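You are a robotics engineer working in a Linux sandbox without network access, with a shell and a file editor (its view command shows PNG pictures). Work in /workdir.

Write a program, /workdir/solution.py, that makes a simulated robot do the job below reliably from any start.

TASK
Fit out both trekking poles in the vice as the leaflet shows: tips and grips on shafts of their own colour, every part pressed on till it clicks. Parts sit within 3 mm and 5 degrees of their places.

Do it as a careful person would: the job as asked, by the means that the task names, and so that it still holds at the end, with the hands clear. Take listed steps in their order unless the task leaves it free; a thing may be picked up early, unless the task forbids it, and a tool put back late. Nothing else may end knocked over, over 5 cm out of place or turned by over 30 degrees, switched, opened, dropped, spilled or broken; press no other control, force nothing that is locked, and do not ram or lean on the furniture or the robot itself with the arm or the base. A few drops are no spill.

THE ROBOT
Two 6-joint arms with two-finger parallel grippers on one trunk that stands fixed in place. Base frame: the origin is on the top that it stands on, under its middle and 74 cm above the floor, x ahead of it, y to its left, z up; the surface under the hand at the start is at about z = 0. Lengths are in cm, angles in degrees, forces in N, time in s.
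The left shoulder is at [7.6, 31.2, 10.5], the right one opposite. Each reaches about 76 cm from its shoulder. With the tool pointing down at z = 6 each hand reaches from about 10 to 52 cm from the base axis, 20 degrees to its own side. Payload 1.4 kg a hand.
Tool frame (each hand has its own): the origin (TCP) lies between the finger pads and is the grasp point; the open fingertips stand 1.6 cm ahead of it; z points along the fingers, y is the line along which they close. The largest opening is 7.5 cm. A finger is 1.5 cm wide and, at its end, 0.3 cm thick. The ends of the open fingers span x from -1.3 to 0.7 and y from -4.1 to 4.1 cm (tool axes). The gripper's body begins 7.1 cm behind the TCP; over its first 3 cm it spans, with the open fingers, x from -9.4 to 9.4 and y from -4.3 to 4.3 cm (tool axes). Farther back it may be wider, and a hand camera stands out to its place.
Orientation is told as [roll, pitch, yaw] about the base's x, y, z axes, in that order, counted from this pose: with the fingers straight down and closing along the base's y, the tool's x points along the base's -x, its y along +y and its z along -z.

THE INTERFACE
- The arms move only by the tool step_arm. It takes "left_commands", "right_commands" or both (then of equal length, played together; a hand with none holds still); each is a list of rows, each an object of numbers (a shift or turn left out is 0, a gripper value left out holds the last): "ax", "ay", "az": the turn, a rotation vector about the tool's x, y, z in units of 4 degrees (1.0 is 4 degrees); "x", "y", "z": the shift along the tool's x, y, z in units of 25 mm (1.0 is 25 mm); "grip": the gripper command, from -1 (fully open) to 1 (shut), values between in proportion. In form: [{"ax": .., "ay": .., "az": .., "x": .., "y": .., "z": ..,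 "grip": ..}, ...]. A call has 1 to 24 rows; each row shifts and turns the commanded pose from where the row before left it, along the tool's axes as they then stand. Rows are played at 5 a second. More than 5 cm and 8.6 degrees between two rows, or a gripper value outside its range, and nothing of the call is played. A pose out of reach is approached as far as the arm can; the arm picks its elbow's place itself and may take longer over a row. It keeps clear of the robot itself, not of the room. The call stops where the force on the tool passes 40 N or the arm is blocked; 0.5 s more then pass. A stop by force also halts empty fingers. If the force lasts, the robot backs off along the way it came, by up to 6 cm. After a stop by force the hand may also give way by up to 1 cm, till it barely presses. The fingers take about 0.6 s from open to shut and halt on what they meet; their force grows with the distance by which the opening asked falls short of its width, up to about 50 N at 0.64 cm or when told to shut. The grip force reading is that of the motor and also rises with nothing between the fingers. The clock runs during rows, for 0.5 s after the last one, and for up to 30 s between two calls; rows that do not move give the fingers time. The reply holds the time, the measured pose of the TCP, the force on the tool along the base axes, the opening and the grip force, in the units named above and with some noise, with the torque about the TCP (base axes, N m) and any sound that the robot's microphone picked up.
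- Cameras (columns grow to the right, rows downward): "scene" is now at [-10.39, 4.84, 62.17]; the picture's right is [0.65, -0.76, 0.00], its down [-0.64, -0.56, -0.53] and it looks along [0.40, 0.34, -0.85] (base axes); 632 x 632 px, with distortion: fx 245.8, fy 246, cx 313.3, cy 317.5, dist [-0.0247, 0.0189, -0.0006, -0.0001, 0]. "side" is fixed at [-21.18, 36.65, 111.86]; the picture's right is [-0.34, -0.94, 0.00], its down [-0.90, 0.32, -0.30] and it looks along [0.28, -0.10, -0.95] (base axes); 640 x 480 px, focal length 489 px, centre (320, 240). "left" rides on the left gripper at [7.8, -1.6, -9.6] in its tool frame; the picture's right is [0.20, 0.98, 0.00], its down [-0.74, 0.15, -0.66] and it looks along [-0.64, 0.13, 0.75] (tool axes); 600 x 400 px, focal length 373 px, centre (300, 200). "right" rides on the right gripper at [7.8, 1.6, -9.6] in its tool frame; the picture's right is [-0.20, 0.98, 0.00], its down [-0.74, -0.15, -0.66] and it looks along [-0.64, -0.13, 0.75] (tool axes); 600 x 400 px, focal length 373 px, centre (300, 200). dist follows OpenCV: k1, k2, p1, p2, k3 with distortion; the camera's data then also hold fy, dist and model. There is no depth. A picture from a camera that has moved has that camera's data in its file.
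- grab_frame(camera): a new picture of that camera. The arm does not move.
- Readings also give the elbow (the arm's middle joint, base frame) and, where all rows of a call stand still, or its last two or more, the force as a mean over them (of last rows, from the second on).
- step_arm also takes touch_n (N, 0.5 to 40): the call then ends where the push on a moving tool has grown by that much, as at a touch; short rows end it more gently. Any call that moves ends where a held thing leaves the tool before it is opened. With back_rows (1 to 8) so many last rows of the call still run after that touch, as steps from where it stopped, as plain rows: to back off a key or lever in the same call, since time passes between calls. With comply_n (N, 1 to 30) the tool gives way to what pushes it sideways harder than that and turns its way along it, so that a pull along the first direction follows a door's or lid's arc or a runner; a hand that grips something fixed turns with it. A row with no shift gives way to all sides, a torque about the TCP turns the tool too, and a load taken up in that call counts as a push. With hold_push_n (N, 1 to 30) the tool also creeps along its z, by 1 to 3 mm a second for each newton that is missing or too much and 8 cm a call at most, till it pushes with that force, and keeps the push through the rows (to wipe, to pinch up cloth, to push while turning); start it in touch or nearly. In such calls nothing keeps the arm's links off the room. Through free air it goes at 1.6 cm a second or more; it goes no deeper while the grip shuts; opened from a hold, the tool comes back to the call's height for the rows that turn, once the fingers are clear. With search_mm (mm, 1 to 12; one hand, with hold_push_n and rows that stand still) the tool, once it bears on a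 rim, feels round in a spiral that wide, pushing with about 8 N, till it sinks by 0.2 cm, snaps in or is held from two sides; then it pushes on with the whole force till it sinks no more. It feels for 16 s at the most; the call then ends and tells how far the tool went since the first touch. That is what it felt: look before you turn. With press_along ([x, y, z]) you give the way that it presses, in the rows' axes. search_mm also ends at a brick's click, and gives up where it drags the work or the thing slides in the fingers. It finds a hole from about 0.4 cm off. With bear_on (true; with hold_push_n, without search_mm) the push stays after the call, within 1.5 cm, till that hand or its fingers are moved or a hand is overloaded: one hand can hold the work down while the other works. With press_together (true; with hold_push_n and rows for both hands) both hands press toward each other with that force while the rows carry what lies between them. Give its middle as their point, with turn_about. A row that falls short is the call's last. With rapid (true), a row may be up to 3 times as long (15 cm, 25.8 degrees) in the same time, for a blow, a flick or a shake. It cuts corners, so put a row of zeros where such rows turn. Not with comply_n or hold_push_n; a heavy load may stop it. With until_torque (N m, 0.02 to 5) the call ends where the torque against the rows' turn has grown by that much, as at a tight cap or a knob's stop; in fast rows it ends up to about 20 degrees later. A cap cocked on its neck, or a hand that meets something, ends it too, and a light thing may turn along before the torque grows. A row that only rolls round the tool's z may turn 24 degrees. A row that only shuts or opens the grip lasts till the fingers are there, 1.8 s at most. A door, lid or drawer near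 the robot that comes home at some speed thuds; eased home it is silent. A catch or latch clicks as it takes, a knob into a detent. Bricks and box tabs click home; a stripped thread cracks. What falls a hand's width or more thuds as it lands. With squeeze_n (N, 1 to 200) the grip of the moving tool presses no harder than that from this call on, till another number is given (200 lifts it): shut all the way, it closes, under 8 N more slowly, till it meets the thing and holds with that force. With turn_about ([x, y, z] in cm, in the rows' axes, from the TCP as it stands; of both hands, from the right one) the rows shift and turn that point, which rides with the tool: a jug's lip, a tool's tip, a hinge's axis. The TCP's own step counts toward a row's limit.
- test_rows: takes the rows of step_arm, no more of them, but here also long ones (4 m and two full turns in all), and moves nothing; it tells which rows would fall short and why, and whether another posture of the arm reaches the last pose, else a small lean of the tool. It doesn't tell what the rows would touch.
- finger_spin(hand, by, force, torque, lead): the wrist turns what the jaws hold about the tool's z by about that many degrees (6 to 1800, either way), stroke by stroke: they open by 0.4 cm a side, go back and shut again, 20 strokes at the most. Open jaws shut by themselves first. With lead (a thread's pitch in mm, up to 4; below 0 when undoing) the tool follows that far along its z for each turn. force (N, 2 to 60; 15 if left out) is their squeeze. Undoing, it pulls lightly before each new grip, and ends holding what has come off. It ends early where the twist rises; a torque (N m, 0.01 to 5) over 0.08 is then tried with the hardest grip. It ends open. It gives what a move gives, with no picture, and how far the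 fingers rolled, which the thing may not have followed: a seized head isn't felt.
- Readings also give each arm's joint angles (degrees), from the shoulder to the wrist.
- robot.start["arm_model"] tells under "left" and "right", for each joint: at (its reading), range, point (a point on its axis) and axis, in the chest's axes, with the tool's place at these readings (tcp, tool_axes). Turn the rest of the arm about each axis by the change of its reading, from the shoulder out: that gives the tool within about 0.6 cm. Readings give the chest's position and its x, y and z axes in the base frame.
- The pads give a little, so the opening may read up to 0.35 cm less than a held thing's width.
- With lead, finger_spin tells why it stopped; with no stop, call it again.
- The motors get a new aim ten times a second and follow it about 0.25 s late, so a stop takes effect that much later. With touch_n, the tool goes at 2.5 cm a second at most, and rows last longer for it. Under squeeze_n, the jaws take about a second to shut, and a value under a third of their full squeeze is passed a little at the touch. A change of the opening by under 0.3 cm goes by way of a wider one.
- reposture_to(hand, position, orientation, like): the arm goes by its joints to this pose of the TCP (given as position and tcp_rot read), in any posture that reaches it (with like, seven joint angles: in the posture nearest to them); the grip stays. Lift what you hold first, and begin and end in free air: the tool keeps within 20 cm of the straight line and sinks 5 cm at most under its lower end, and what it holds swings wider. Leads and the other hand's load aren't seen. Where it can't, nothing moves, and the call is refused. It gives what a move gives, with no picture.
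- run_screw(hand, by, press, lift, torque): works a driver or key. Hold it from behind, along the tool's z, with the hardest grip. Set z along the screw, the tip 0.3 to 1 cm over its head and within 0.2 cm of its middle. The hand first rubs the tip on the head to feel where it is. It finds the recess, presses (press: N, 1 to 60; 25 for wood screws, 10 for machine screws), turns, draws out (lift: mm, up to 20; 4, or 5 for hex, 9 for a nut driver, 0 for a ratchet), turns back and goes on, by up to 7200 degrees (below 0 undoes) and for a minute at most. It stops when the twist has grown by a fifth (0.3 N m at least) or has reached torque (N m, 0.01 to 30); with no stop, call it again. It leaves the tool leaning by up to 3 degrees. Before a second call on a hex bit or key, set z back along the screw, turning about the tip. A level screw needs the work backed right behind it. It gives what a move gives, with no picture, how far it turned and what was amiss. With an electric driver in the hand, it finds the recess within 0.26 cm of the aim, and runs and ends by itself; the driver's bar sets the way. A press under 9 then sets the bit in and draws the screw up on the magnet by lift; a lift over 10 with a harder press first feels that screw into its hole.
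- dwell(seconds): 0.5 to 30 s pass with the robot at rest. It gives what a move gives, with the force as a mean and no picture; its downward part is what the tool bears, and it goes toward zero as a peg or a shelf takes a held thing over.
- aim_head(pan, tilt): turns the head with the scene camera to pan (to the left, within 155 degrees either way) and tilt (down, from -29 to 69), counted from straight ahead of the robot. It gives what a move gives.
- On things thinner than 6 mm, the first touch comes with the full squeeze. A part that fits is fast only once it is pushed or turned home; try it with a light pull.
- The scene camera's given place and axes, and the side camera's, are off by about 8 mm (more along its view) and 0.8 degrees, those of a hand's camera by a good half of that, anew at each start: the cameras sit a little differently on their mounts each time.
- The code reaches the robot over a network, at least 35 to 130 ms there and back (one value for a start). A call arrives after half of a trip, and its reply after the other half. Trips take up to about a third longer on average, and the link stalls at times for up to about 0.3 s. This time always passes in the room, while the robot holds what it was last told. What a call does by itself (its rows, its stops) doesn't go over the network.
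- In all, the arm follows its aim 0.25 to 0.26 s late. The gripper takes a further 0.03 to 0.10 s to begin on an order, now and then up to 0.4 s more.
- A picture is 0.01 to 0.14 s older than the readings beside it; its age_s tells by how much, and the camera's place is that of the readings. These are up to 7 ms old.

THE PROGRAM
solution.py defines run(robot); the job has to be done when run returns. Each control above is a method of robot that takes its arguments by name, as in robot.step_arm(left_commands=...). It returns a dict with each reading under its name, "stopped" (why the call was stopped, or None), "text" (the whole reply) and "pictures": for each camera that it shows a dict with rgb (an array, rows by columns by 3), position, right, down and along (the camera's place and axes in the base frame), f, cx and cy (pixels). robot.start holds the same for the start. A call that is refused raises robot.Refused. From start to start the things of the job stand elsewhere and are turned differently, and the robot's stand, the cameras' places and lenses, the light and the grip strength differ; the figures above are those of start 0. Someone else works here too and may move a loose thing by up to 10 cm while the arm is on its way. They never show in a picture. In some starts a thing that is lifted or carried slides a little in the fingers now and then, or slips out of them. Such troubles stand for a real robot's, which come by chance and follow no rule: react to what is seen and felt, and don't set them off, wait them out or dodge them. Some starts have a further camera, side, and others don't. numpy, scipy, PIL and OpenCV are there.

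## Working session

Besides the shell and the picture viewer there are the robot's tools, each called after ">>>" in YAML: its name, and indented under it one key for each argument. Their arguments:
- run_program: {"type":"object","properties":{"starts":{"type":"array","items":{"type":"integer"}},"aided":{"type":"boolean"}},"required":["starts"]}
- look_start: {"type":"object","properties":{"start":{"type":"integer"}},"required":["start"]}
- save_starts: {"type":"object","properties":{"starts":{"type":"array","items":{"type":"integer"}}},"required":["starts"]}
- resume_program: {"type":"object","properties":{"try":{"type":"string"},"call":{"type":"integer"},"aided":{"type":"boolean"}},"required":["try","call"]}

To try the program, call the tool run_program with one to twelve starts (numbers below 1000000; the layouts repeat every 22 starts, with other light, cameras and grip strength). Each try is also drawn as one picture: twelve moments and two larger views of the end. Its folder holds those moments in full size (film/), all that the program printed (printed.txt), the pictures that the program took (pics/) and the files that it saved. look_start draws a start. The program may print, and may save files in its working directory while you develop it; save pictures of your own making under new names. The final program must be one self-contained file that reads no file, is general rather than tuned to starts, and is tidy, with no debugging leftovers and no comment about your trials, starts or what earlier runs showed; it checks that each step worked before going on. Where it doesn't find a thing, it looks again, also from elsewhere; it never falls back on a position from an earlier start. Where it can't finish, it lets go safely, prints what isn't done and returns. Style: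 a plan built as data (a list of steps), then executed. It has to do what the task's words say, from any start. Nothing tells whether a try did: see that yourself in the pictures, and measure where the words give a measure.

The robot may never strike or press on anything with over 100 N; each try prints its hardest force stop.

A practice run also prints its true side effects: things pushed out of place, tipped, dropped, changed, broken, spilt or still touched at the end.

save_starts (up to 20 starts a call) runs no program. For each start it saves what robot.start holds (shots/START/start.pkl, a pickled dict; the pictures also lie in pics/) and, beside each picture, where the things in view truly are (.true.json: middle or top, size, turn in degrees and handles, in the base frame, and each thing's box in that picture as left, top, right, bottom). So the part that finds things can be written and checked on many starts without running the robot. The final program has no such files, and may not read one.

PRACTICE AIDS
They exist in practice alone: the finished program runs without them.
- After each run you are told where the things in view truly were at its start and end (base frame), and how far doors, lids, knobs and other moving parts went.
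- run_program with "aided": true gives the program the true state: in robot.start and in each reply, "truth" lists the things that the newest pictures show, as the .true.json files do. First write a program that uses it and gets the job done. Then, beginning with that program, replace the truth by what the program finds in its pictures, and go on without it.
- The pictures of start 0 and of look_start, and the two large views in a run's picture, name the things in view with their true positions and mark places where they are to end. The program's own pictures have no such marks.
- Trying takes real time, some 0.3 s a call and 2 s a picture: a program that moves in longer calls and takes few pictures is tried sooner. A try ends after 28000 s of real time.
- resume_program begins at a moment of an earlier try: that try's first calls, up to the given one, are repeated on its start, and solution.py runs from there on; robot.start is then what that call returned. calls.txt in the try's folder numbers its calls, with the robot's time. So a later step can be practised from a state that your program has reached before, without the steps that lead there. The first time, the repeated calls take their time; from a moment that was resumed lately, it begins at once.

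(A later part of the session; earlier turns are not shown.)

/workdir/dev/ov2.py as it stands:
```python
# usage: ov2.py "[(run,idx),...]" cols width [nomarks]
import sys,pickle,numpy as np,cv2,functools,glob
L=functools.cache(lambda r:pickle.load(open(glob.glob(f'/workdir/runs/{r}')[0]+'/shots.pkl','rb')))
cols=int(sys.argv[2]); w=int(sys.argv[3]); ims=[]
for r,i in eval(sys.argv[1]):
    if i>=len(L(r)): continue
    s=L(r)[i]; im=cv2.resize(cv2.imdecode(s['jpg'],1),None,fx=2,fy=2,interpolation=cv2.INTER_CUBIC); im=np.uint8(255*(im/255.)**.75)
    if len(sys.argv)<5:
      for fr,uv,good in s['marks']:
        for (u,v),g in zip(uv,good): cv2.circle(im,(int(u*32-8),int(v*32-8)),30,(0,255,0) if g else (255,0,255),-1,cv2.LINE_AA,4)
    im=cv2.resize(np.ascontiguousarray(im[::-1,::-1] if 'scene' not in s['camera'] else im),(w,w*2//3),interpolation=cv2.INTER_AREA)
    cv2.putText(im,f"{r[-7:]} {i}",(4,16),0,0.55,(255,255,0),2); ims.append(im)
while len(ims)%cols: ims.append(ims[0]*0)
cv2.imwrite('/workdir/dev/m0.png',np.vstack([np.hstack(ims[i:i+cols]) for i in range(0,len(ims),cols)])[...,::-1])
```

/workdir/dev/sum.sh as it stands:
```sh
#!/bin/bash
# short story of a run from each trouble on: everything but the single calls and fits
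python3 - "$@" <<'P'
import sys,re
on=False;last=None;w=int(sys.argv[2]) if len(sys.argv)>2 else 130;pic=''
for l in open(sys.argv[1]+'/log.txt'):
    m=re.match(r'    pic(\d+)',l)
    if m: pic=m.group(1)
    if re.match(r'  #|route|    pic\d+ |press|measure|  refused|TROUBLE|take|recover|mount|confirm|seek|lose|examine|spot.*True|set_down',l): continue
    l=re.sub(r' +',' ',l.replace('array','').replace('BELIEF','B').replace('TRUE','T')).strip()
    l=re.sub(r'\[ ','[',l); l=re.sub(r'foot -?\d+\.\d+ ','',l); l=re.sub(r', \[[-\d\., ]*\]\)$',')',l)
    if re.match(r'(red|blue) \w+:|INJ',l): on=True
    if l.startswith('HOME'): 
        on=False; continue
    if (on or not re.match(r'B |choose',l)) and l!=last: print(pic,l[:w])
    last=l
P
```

```bash
cd /workdir; for s in 20 15 49 25; do echo == $s; dev/sum.sh runs/019_start$s 130 2>/dev/null | grep -v "patches \[\]" | head -70; done; awk '/pic9 /{f=1} /pic15 /{f=0} f' runs/019_start20/log.txt | grep -v "route\|shading" | cut -c1-200 | head -30
```

```text
== 20
 DROPS {}
0 overview
0 red tip: there is no place to look from
0 choose red tip right lean -5 hold 3.0 twist 42
1 overview
1 red tip: there is no place to look from
1 choose red tip right lean -5 hold 3.0 twist 42
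2 overview
2 red tip: there is no place to look from
2 choose red tip right lean -0 hold 2.9 twist 49
3 overview
3 red tip: there is no place to look from
3 choose red tip right lean 5 hold 2.9 twist 63
4 overview
4 red tip: there is no place to look from
4 choose red tip right lean -10 hold 3.0 twist 84
5 overview
5 red tip: there is no place to look from
5 choose red tip left lean 35 hold 2.6 twist 42
12 choose red tip left lean -10 hold 3.0 twist -84
15 red tip: the red basket has been moved
15 next [31.32 14.96 -0. ] 0
17 patches [([27.4 , 6.71, 1. ])]
17 next [27.4 6.71 1. ] 1
19 patches [([28.98, 7.61, 1. ])]
20 B red basket [28.56 7.61 1.92] tilt 3.1 T ([28.7, 7.7, 1.8], 0)
20 choose red tip left lean 25 hold 2.8 twist 42
21 choose red tip left lean 40 hold 2.6 twist 42
24 red tip: it has slipped out of the fingers
24 red tip: the arm was stopped: stopped in row 2 (left hand): the held thing left the tool; the commanded pose is now the measured o
25 next [19.43 -3.92 -0. ] 0
27 patches [([19.25, 4.06, 1. ])]
27 next [19.25 4.06 1. ] 1
29 patches [([19.02, 3.98, 1. ])]
30 B red tip [17.19 4.32 2.65] tilt 82.4 T ([17.4, 4.0, 1.8], 96)
30 shove red tip
31 red tip: no hand could get at it
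32 next [18.66 -3.64 -0. ] 0
34 patches [([14.64, -4.14, 0. ])]
35 B red tip [13.15 -3.49 0.94] tilt 96.4 T ([13.2, -3.5, 0.8], 96)
35 choose red tip right lean 125 hold 2.6 twist 68
36 overview
36 red tip: there is no place to look from
37 overview
37 red tip: there is no place to look from
38 overview
38 red tip: there is no place to look from
39 overview
39 red tip: there is no place to look from
40 overview
40 red tip: there is no place to look from
41 overview
41 red tip: there is no place to look from
42 overview
42 red tip: there is no place to look from
43 overview
44 red tip: there is no place to look from
45 overview
45 red tip: there is no place to look from
46 overview
46 red tip: there is no place to look from
46 Could not fit the red tip: there is no place to look from.
46 While giving up: there is no clear way
46 Not done: fit the red tip, fit the blue tip, fit the red basket, fit the blue basket, fit the red foot, fit the blue foot, fit the
46 real time 508.05116510391235
== 15
 DROPS {}
27 blue tip: it has slipped out of the fingers
28 next [-0.9 -39.86 -0. ] 0
30 patches [([6.64, -52.87, 1. ])]
30 next [6.64 -52.87 1. ] 1
32 patches [([7.18, -53.19, 1. ])]
33 B blue tip [7.51 -54.26 1.6 ] tilt 96.5 T ([6.9, -54.2, 1.7], 99)
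33 shove blue tip
34 blue tip: no hand could get at it
35 blue tip: the blue foot has been moved
35 next [4.79 -60.55 -0. ] 0
37 patches [([5.09, -64.04, 0. ]), ([6.95, -85.78, 0. ])]
38 B blue foot [4.76 -64.09 1.02] tilt 84.4 T ([4.2, -64.1, 1.2], 82)
39 next [8.97 -59.5 -0. ] 0
41 patches [([6.45, -58.5 , 0. ])]
42 B blue tip [6.02 -59.68 0.76] tilt 96.7 T ([5.4, -59.8, 0.8], 96)
42 choose blue tip right lean 95 hold 3.1 twist -7
46 B blue tip [6.05 -59.77 3.57] tilt 96.2 T ([5.4, -59.8, 3.7], 97)
48 B blue tip [25.08 -61.88 0.74] tilt 96.8 T ([24.2, -61.8, 0.8], 96)
49 B blue tip [24.91 -61.78 0.69] tilt 96.8 T ([24.2, -61.8, 0.8], 96)
49 choose blue tip right lean -55 hold 5.8 twist 84
53 B blue tip [25.15 -61.98 3.67] tilt 95.6 T ([24.3, -61.9, 3.8], 96)
55 blue tip: a pose is out of reach
57 B blue tip [6.8 -11. 0.92] tilt 97.0 T ([6.1, -11.2, 0.8], 96)
58 B blue tip [6.87 -11.03 0.87] tilt 96.6 T ([6.1, -11.2, 0.8], 96)
58 choose blue tip right lean -50 hold 4.1 twist -25
62 B blue tip [6.72 -11.09 3.77] tilt 96.3 T ([6.0, -11.4, 3.7], 96)
64 B blue tip [24.97 -37.73 3.69] tilt 0.2 T ([24.2, -37.8, 3.6], 0)
65 B blue tip [24.85 -37.76 3.66] tilt 0.4 T ([24.2, -37.8, 3.6], 0)
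65 choose blue tip right lean -10 hold 3.0 twist -42
69 B blue tip [24.84 -37.59 6.32] tilt 1.5 T ([24.1, -37.8, 6.3], 1)
72 B blue tip [16.74 -21.46 9.48] tilt 0.6 T ([16.0, -21.5, 9.5], 1)
73 choose red basket left lean -0 hold 2.1 twist 70
74 choose red basket left lean 0 hold 2.1 twist 70
78 B red basket [28.43 19.09 4.63] tilt 1.7 T ([27.9, 19.1, 4.6], 1)
85 B red basket [16.62 -3.41 7.91] tilt 0.6 T ([16.0, -3.5, 7.8], 1)
86 choose blue basket right lean 0 hold 2.1 twist -42
87 choose blue basket right lean -0 hold 2.1 twist -42
93 B blue basket [10.37 -51.56 4.68] tilt 1.0 T ([9.5, -51.6, 4.6], 0)
98 B blue basket [16.73 -21.4 7.93] tilt 0.4 T ([16.0, -21.5, 7.9], 1)
99 choose red foot right lean 20 hold 3.1 twist -0
101 red foot: the red foot has been moved
102 next [23.17 28.11 0. ] 0
104 patches [([30.01, 19.27, 1. ])]
104 next [30.01 19.27 1. ] 1
106 patches [([30.76, 19.27, 1. ])]
107 B red foot [28.86 19.62 2.82] tilt 0.8 T ([28.2, 19.5, 2.8], 0)
107 choose red foot left lean 10 hold 3.1 twist 84
111 B red foot [28.93 19.74 5.67] tilt 1.2 T ([28.2, 19.6, 5.7], 0)
116 B red foot [16.79 -3.5 12.37] tilt 0.4 T ([16.1, -3.6, 12.4], 2)
118 B blue foot [4.75 -64.15 1.06] tilt 83.8 T ([4.2, -64.2, 1.2], 82)
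118 choose blue foot right lean -45 hold 3.7 twist 67
123 B blue foot [4.84 -64.26 4.03] tilt 82.6 T ([4.2, -64.1, 4.1], 82)
125 B blue foot [25.08 -61.88 1.88] tilt 0.2 T ([24.2, -61.8, 1.8], 0)
126 B blue foot [24.95 -61.82 1.85] tilt 1.2 T ([24.2, -61.8, 1.8], 0)
126 choose blue foot right lean 15 hold 3.1 twist -0
130 B blue foot [24.97 -61.99 4.71] tilt 1.7 T ([24.2, -61.9, 4.7], 0)
133 B blue foot [16.91 -21.27 12.44] tilt 0.5 T ([16.2, -21.4, 12.5], 2)
134 choose red grip right lean 25 hold 6.5 twist -0
135 choose red grip right lean 20 hold 6.6 twist -0
139 B red grip [28.85 13.11 9.98] tilt 0.4 T ([28.1, 12.9, 10.0], 0)
141 B red grip [16.71 -12.43 10.44] tilt 0.4 T ([16.0, -12.5, 10.5], 0)
142 choose blue grip right lean 15 hold 6.6 twist -28
147 B blue grip [10.4 -45.53 9.72] tilt 0.5 T ([9.6, -45.5, 9.7], 0)
150 B blue grip [16.68 -30.46 10.32] tilt 0.5 T ([16.0, -30.5, 10.5], 0)
151 choose red cap right lean 15 hold 2.0 twist -7
159 B red cap [16.95 17.54 5.08] tilt 0.9 T ([16.3, 17.4, 5.1], 0)
162 B red cap [16.65 -12.36 16.53] tilt 0.1 T ([16.0, -12.5, 16.5], 0)
163 choose blue cap right lean 35 hold 1.8 twist -28
168 B blue cap [-1.47 -49.93 5. ] tilt 0.6 T ([-2.2, -49.9, 5.0], 0)
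== 49
 DROPS {}
97 Both poles are fitted out.
97 real time 744.9952991008759
== 25
 DROPS {}
109 Both poles are fitted out.
109 real time 808.5698397159576
    pic9 vice  [-0.13  0.03 -0.1   0.1  -0.1  -0.2 ] ok 0.98 n=308 
  #74 t=173 L 1 rows  grip 0.20 [ 15.21 -11.57  13.09] F [ 0.5 -1.9 -0.3] w 3.04 0.0 
    pic10 left  [ 0.24 -0.48 -0.6   0.27 -0.25 -0.37] ok 0.99 n=85 
  #76 t=174 L 1 rows  grip -1.00 [ 15.2  -11.57  13.08] F [ 0.2  0.1 -0.6] w 7.47 0.0 
    pic11 left  [ 0.26 -0.47 -0.62  0.32 -0.28 -0.34] ok 1.00 n=64 
measure red 17
  #79 t=178 L 12 rows   [19.63  9.28 16.85] F [ 0.6 -2.   1.9] w 7.47 0.0 
    pic12 red   [-0.61 -1.4  -0.03 -0.36  0.16 -1.82] ok 0.96 n=368 
choose red tip left lean -10 hold 3.0 twist -84
  #83 t=186 L 1 rows  grip 0.04 [19.58  9.31 16.89] F [-0.2  0.   0.7] w 3.58 0.1 
  #84 t=192 L 24 rows   [22.71  3.92 10.14] F [-0.1  1.3  0.3] w 3.58 0.0 
  #85 t=193 L 4 rows   [22.66  3.93  7.1 ] F [-1.1  1.5 -0.5] w 3.58 0.1 
    pic13 red   [-0.07  0.16 -0.06  0.34  0.34  0.16] ok 0.94 n=469 
  #87 t=195 L 3 rows {'touch_n': 15}  [22.82  3.86  5.09] F [ 0.  -1.3 -0.7] w 3.58 0.0 
    pic14 red   [0.05 0.07 0.   0.05 0.05 0.13] ok 0.92 n=514 {'red basket': 0.2}
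  #89 t=197 L 2 rows {'touch_n': 15}  [22.71  3.69  4.18] F [0.4 0.1 1.4] w 3.58 0.0 
```

```bash
cd /workdir; head -60 runs/019_start20/log.txt | uniq -c | cut -c1-170; awk '/pic20 /{f=1} /pic25 /{f=0} f' runs/019_start20/log.txt | grep -v "route\|shading" | cut -c1-200 | head -40; python3 dev/ov2.py "[('019_start20',i) for i in (0,14,15,22,23,24)]" 3 520
```

```text
      1 DROPS {}
      1 spot vice True [ 15.5 -27. ]
      1 spot leaflet True [ 39. -27.]
      1 spot red True [23.   4.5]
      1 spot blue True [  3.  -55.5]
      1   #1 t=3 L 5 rows   [39.7  29.78 17.92] F [ 0.1  0.5 -1.8] w 7.47 0.1 
      1   #2 t=6 L 9 rows   [24.99 29.87 21.84] F [ 1.4 -0.3  1.3] w 7.47 0.0 
      1   #3 t=7 R 5 rows   [ 29.28 -37.67  18.01] F [1.6 0.4 0.1] w 7.49 0.0 
      1   #4 t=9 R 6 rows   [ 24.12 -35.84  21.9 ] F [0.5 0.8 1.3] w 7.49 0.1 
      1 route [21.84 22.  ]
      1   #5 t=10 L 4 rows   [25.04 29.97 22.08] F [-0.6 -0.3 -1. ] w 7.47 0.2 
      1 route [21.9 22. ]
      1   #6 t=12 R 5 rows   [ 24.61 -33.29  22.04] F [ 0.6 -1.5  1.2] w 7.49 0.0 
      1 take red tip
      1 route [22.04 19.   14.43  7.43]
      1 route [22.04 12.2 ]
      1 choose red tip right lean 5 hold 2.9 twist 63
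      1 measure vice 20
      2 route [22.04 20.43]
      1   #10 t=21 R 12 rows   [ 15.45 -22.15  20.4 ] F [-0.8 -0.1 -0.9] w 7.49 0.1 
      1     pic0 vice  [0. 0. 0. 0. 0. 0.] FAILED 0.00 n=55 
      1 spot vice True [ 16.  -22.5]
      1     pic0 vice  [0. 0. 0. 0. 0. 0.] FAILED 0.27 n=11 
      1 overview
      1 route [20.41 22.  ]
      1   #12 t=27 R 22 rows   [ 16.97 -45.38  22.1 ] F [ 0.3  2.9 -2.7] w 7.49 0.0 
      1 route [22.08 22.  ]
      1   #13 t=29 L 8 rows   [23.19 38.01 22.03] F [ 0.  -0.7  0. ] w 7.47 0.1 
      1 spot vice True [ 15.  -27.5]
      1 TROUBLE in measure there is no place to look from
      2 TROUBLE in take there is no place to look from
      1 red tip: there is no place to look from
      1 recover red tip
      1   #15 t=33 R 11 rows   [ 16.87 -45.51  24.75] F [ 0.7  0.1 -0.7] w 7.49 0.0 
      1 take red tip
      1 route [24.75 16.   14.34  7.34]
      1 route [24.75 12.08]
      1 choose red tip right lean -5 hold 3.0 twist 42
      1 measure vice 20
      2 route [24.75 20.43]
      1   #19 t=45 R 22 rows   [ 15.12 -22.72  20.45] F [ 0.6  0.2 -0.3] w 7.49 0.0 
      1     pic1 vice  [-0.  0.  0.  0. -0. -0.] FAILED 0.02 n=60 
      1 spot vice True [ 16. -23.]
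      1     pic1 vice  [0. 0. 0. 0. 0. 0.] FAILED 0.29 n=14 
      1 overview
      1 route [20.46 22.  ]
      1   #21 t=51 R 22 rows   [ 16.92 -45.4   22.02] F [0.9 0.1 0.9] w 7.49 0.0 
      1 route [22.03 22.  ]
      1   #22 t=53 L 8 rows   [24.98 30.02 22.11] F [-1.3 -1.2 -1.3] w 7.47 0.1 
      1 spot vice True [ 15.5 -27.5]
      1 TROUBLE in measure there is no place to look from
      2 TROUBLE in take there is no place to look from
      1 red tip: there is no place to look from
      1 recover red tip
      1   #24 t=57 R 11 rows   [ 16.84 -45.51  24.67] F [-0.4  0.3 -0.4] w 7.49 0.1 
      1 take red tip
    pic20 part  [ 0.18 -0.16  0.02  0.55  0.55 -0.03] ok 0.81 n=77 
    pic20 part  [ 0.12 -0.15  0.1   1.5   1.2  -0.05] ok 0.74 n=68 
    BELIEF red basket [28.56  7.61  1.92] foot 1.12 tilt 3.1 TRUE ([28.7, 7.7, 1.8], 0, [1.0, 2.6])
choose red tip left lean 25 hold 2.8 twist 42
measure red 17
  #109 t=230 L 12 rows   [20.04 10.44 17.  ] F [0.5 0.8 1.3] w 7.52 0.1 
    pic21 red   [ 0.02  0.04  0.   -0.07  0.02 -0.  ] ok 0.96 n=308 
choose red tip left lean 40 hold 2.6 twist 42
  #113 t=236 L 1 rows  grip 0.04 [20.09 10.48 17.  ] F [ 1.1 -0.9  0.7] w 3.59 0.1 
  #114 t=240 L 11 rows   [21.69  4.09 10.07] F [0.9 0.3 0.3] w 3.59 0.1 
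  #115 t=241 L 4 rows   [21.74  4.07  6.33] F [0.2 0.6 0.7] w 3.59 0.1 
    pic22 red   [-0.12 -0.01  0.01  0.01  0.13 -0.03] ok 0.99 n=403 
  #117 t=243 L 3 rows {'touch_n': 15}  [21.72  4.21  4.36] F [ 0.6 -2.   1.3] w 3.59 0.0 
    pic23 red   [0.   0.02 0.01 0.01 0.08 0.03] ok 0.94 n=404 
  #119 t=245 L 2 rows {'touch_n': 15}  [21.72  4.21  3.39] F [-0.4 -0.2  0.7] w 3.59 0.1 
    pic24 red   [-0.03 -0.04 -0.   -0.01  0.03 -0.01] ok 0.93 n=431 
  #121 t=246 L 1 rows  grip 1.00 [21.73  4.23  3.4 ] F [-0.9  1.2  0.9] w 2.07 53.6 
  #122 t=248 L 6 rows   [21.85  4.12  6.27] F [ 0.3  0.1 -0.8] w 0.0 40.6 
TROUBLE in take it has slipped out of the fingers
TROUBLE in take it has slipped out of the fingers
red tip: it has slipped out of the fingers
recover red tip
lose red tip
  #123 t=249 L 8 rows   [21.76  4.17  6.3 ] F [-0.4  0.6  0.4] w 0.0 40.7 {'stopped': 'stopped in row 2 (left hand): the held thing left the tool; the commanded pose is now the measured one', 'stopped
TROUBLE in recover the arm was stopped: stopped in row 2 (left hand): the held thing left the tool; the commanded pose is now the measured one
red tip: the arm was stopped: stopped in row 2 (left hand): the held thing left the tool; the commanded pose is now the measured one
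recover red tip
  #124 t=251 L 8 rows   [21.76  4.12  9.43] F [-0.1 -1.4  0.1] w 0.0 40.6 
take red tip
measure red 17
  #126 t=254 L 10 rows   [22.57  9.17 17.04] F [-0.9  1.2 -0.9] w 0.0 40.5 
```

View /workdir/dev/m0.png

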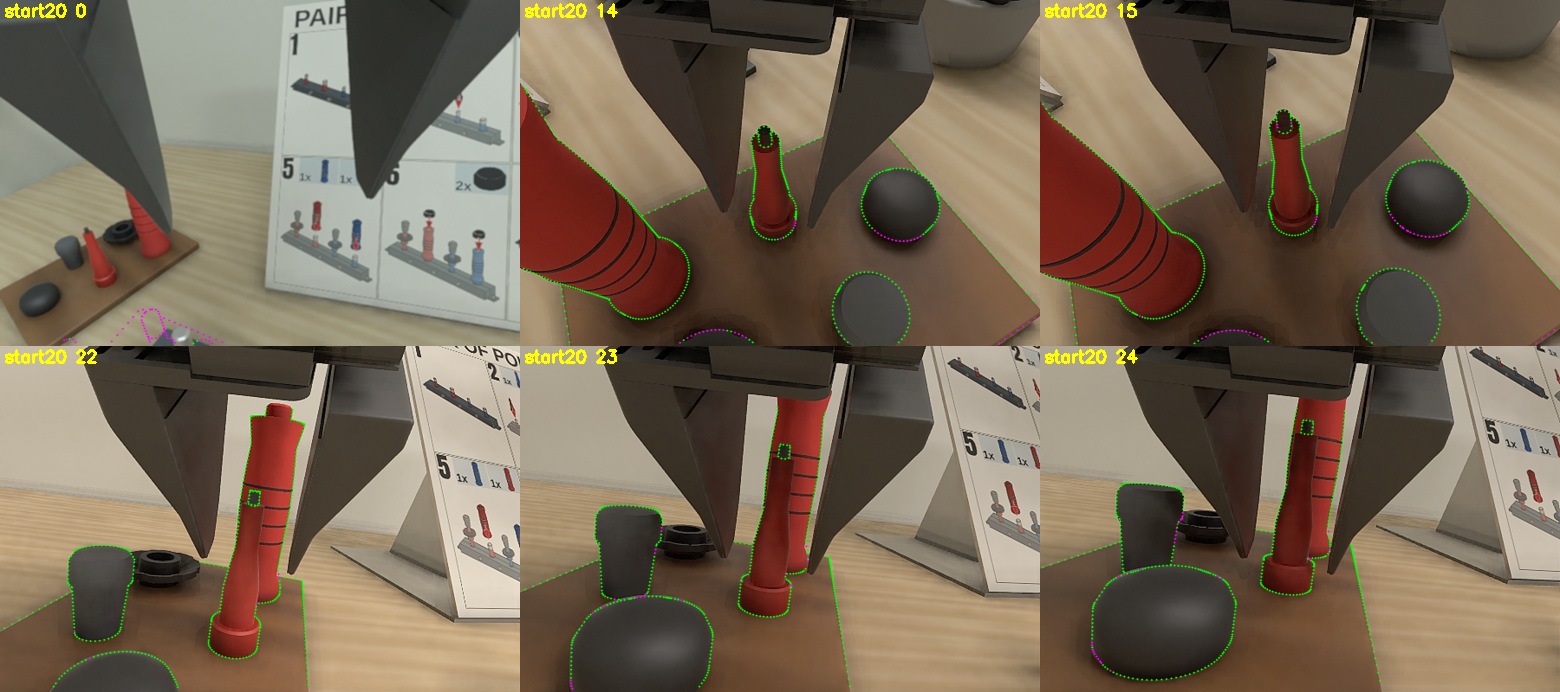

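```bash
cd /workdir; ls; ls src dev; wc -l src/*.py; ls runs | tail -20
```

```text
dev
pics
runs
shots
solution.py
src
start0
dev:
base.py
build.sh
bundle.py
calfinger.py
calworld.py
coarse.py
crop.py
dbg.py
ed.py
errfit.py
errs.py
fake.py
finger.pkl
kin_check.py
layouts.pkl
ld.py
look0.py
m0.png
m1.png
ov.py
ov2.py
refit.py
rp.py
shapes0.py
sheet.py
shots.py
show.py
src_v1
src_v2
src_v3
src_v4
sum.sh
t_belief.py
t_body.py
t_coarse.py
t_crop.py
t_ev.py
t_f.py
t_find.py
t_hook.py
t_leaf.py
t_look.py
t_match.py
t_near.py
t_pl.py
t_plan.py
t_post.py
t_prof.py
t_self.py
t_self2.py
t_shade.py
t_share.py
t_stray.py
t_tab.py
t_tones.py
t_top.py
tab.py
tones.py
tri.py
vis.py
x1.py
x2.py
x3.py
x4.py
xlib.py
y1.py
y2.py

src:
p1_geometry.py
p2_solids.py
p3_bench.py
p4_pictures.py
p5_belief.py
p5b_stray.py
p6_arm.py
p7_job.py
  178 src/p1_geometry.py
  127 src/p2_solids.py
   99 src/p3_bench.py
  218 src/p4_pictures.py
  162 src/p5_belief.py
  114 src/p5b_stray.py
  221 src/p6_arm.py
  571 src/p7_job.py
 1690 total
015_start19
015_start21
016_start24
016_start30
016_start37
016_start43
017_start25
017_start27
017_start30
017_start36
017_start38
017_start40
018_start25
018_start30
018_start44
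018_start49
019_start15
019_start20
019_start25
019_start49
```

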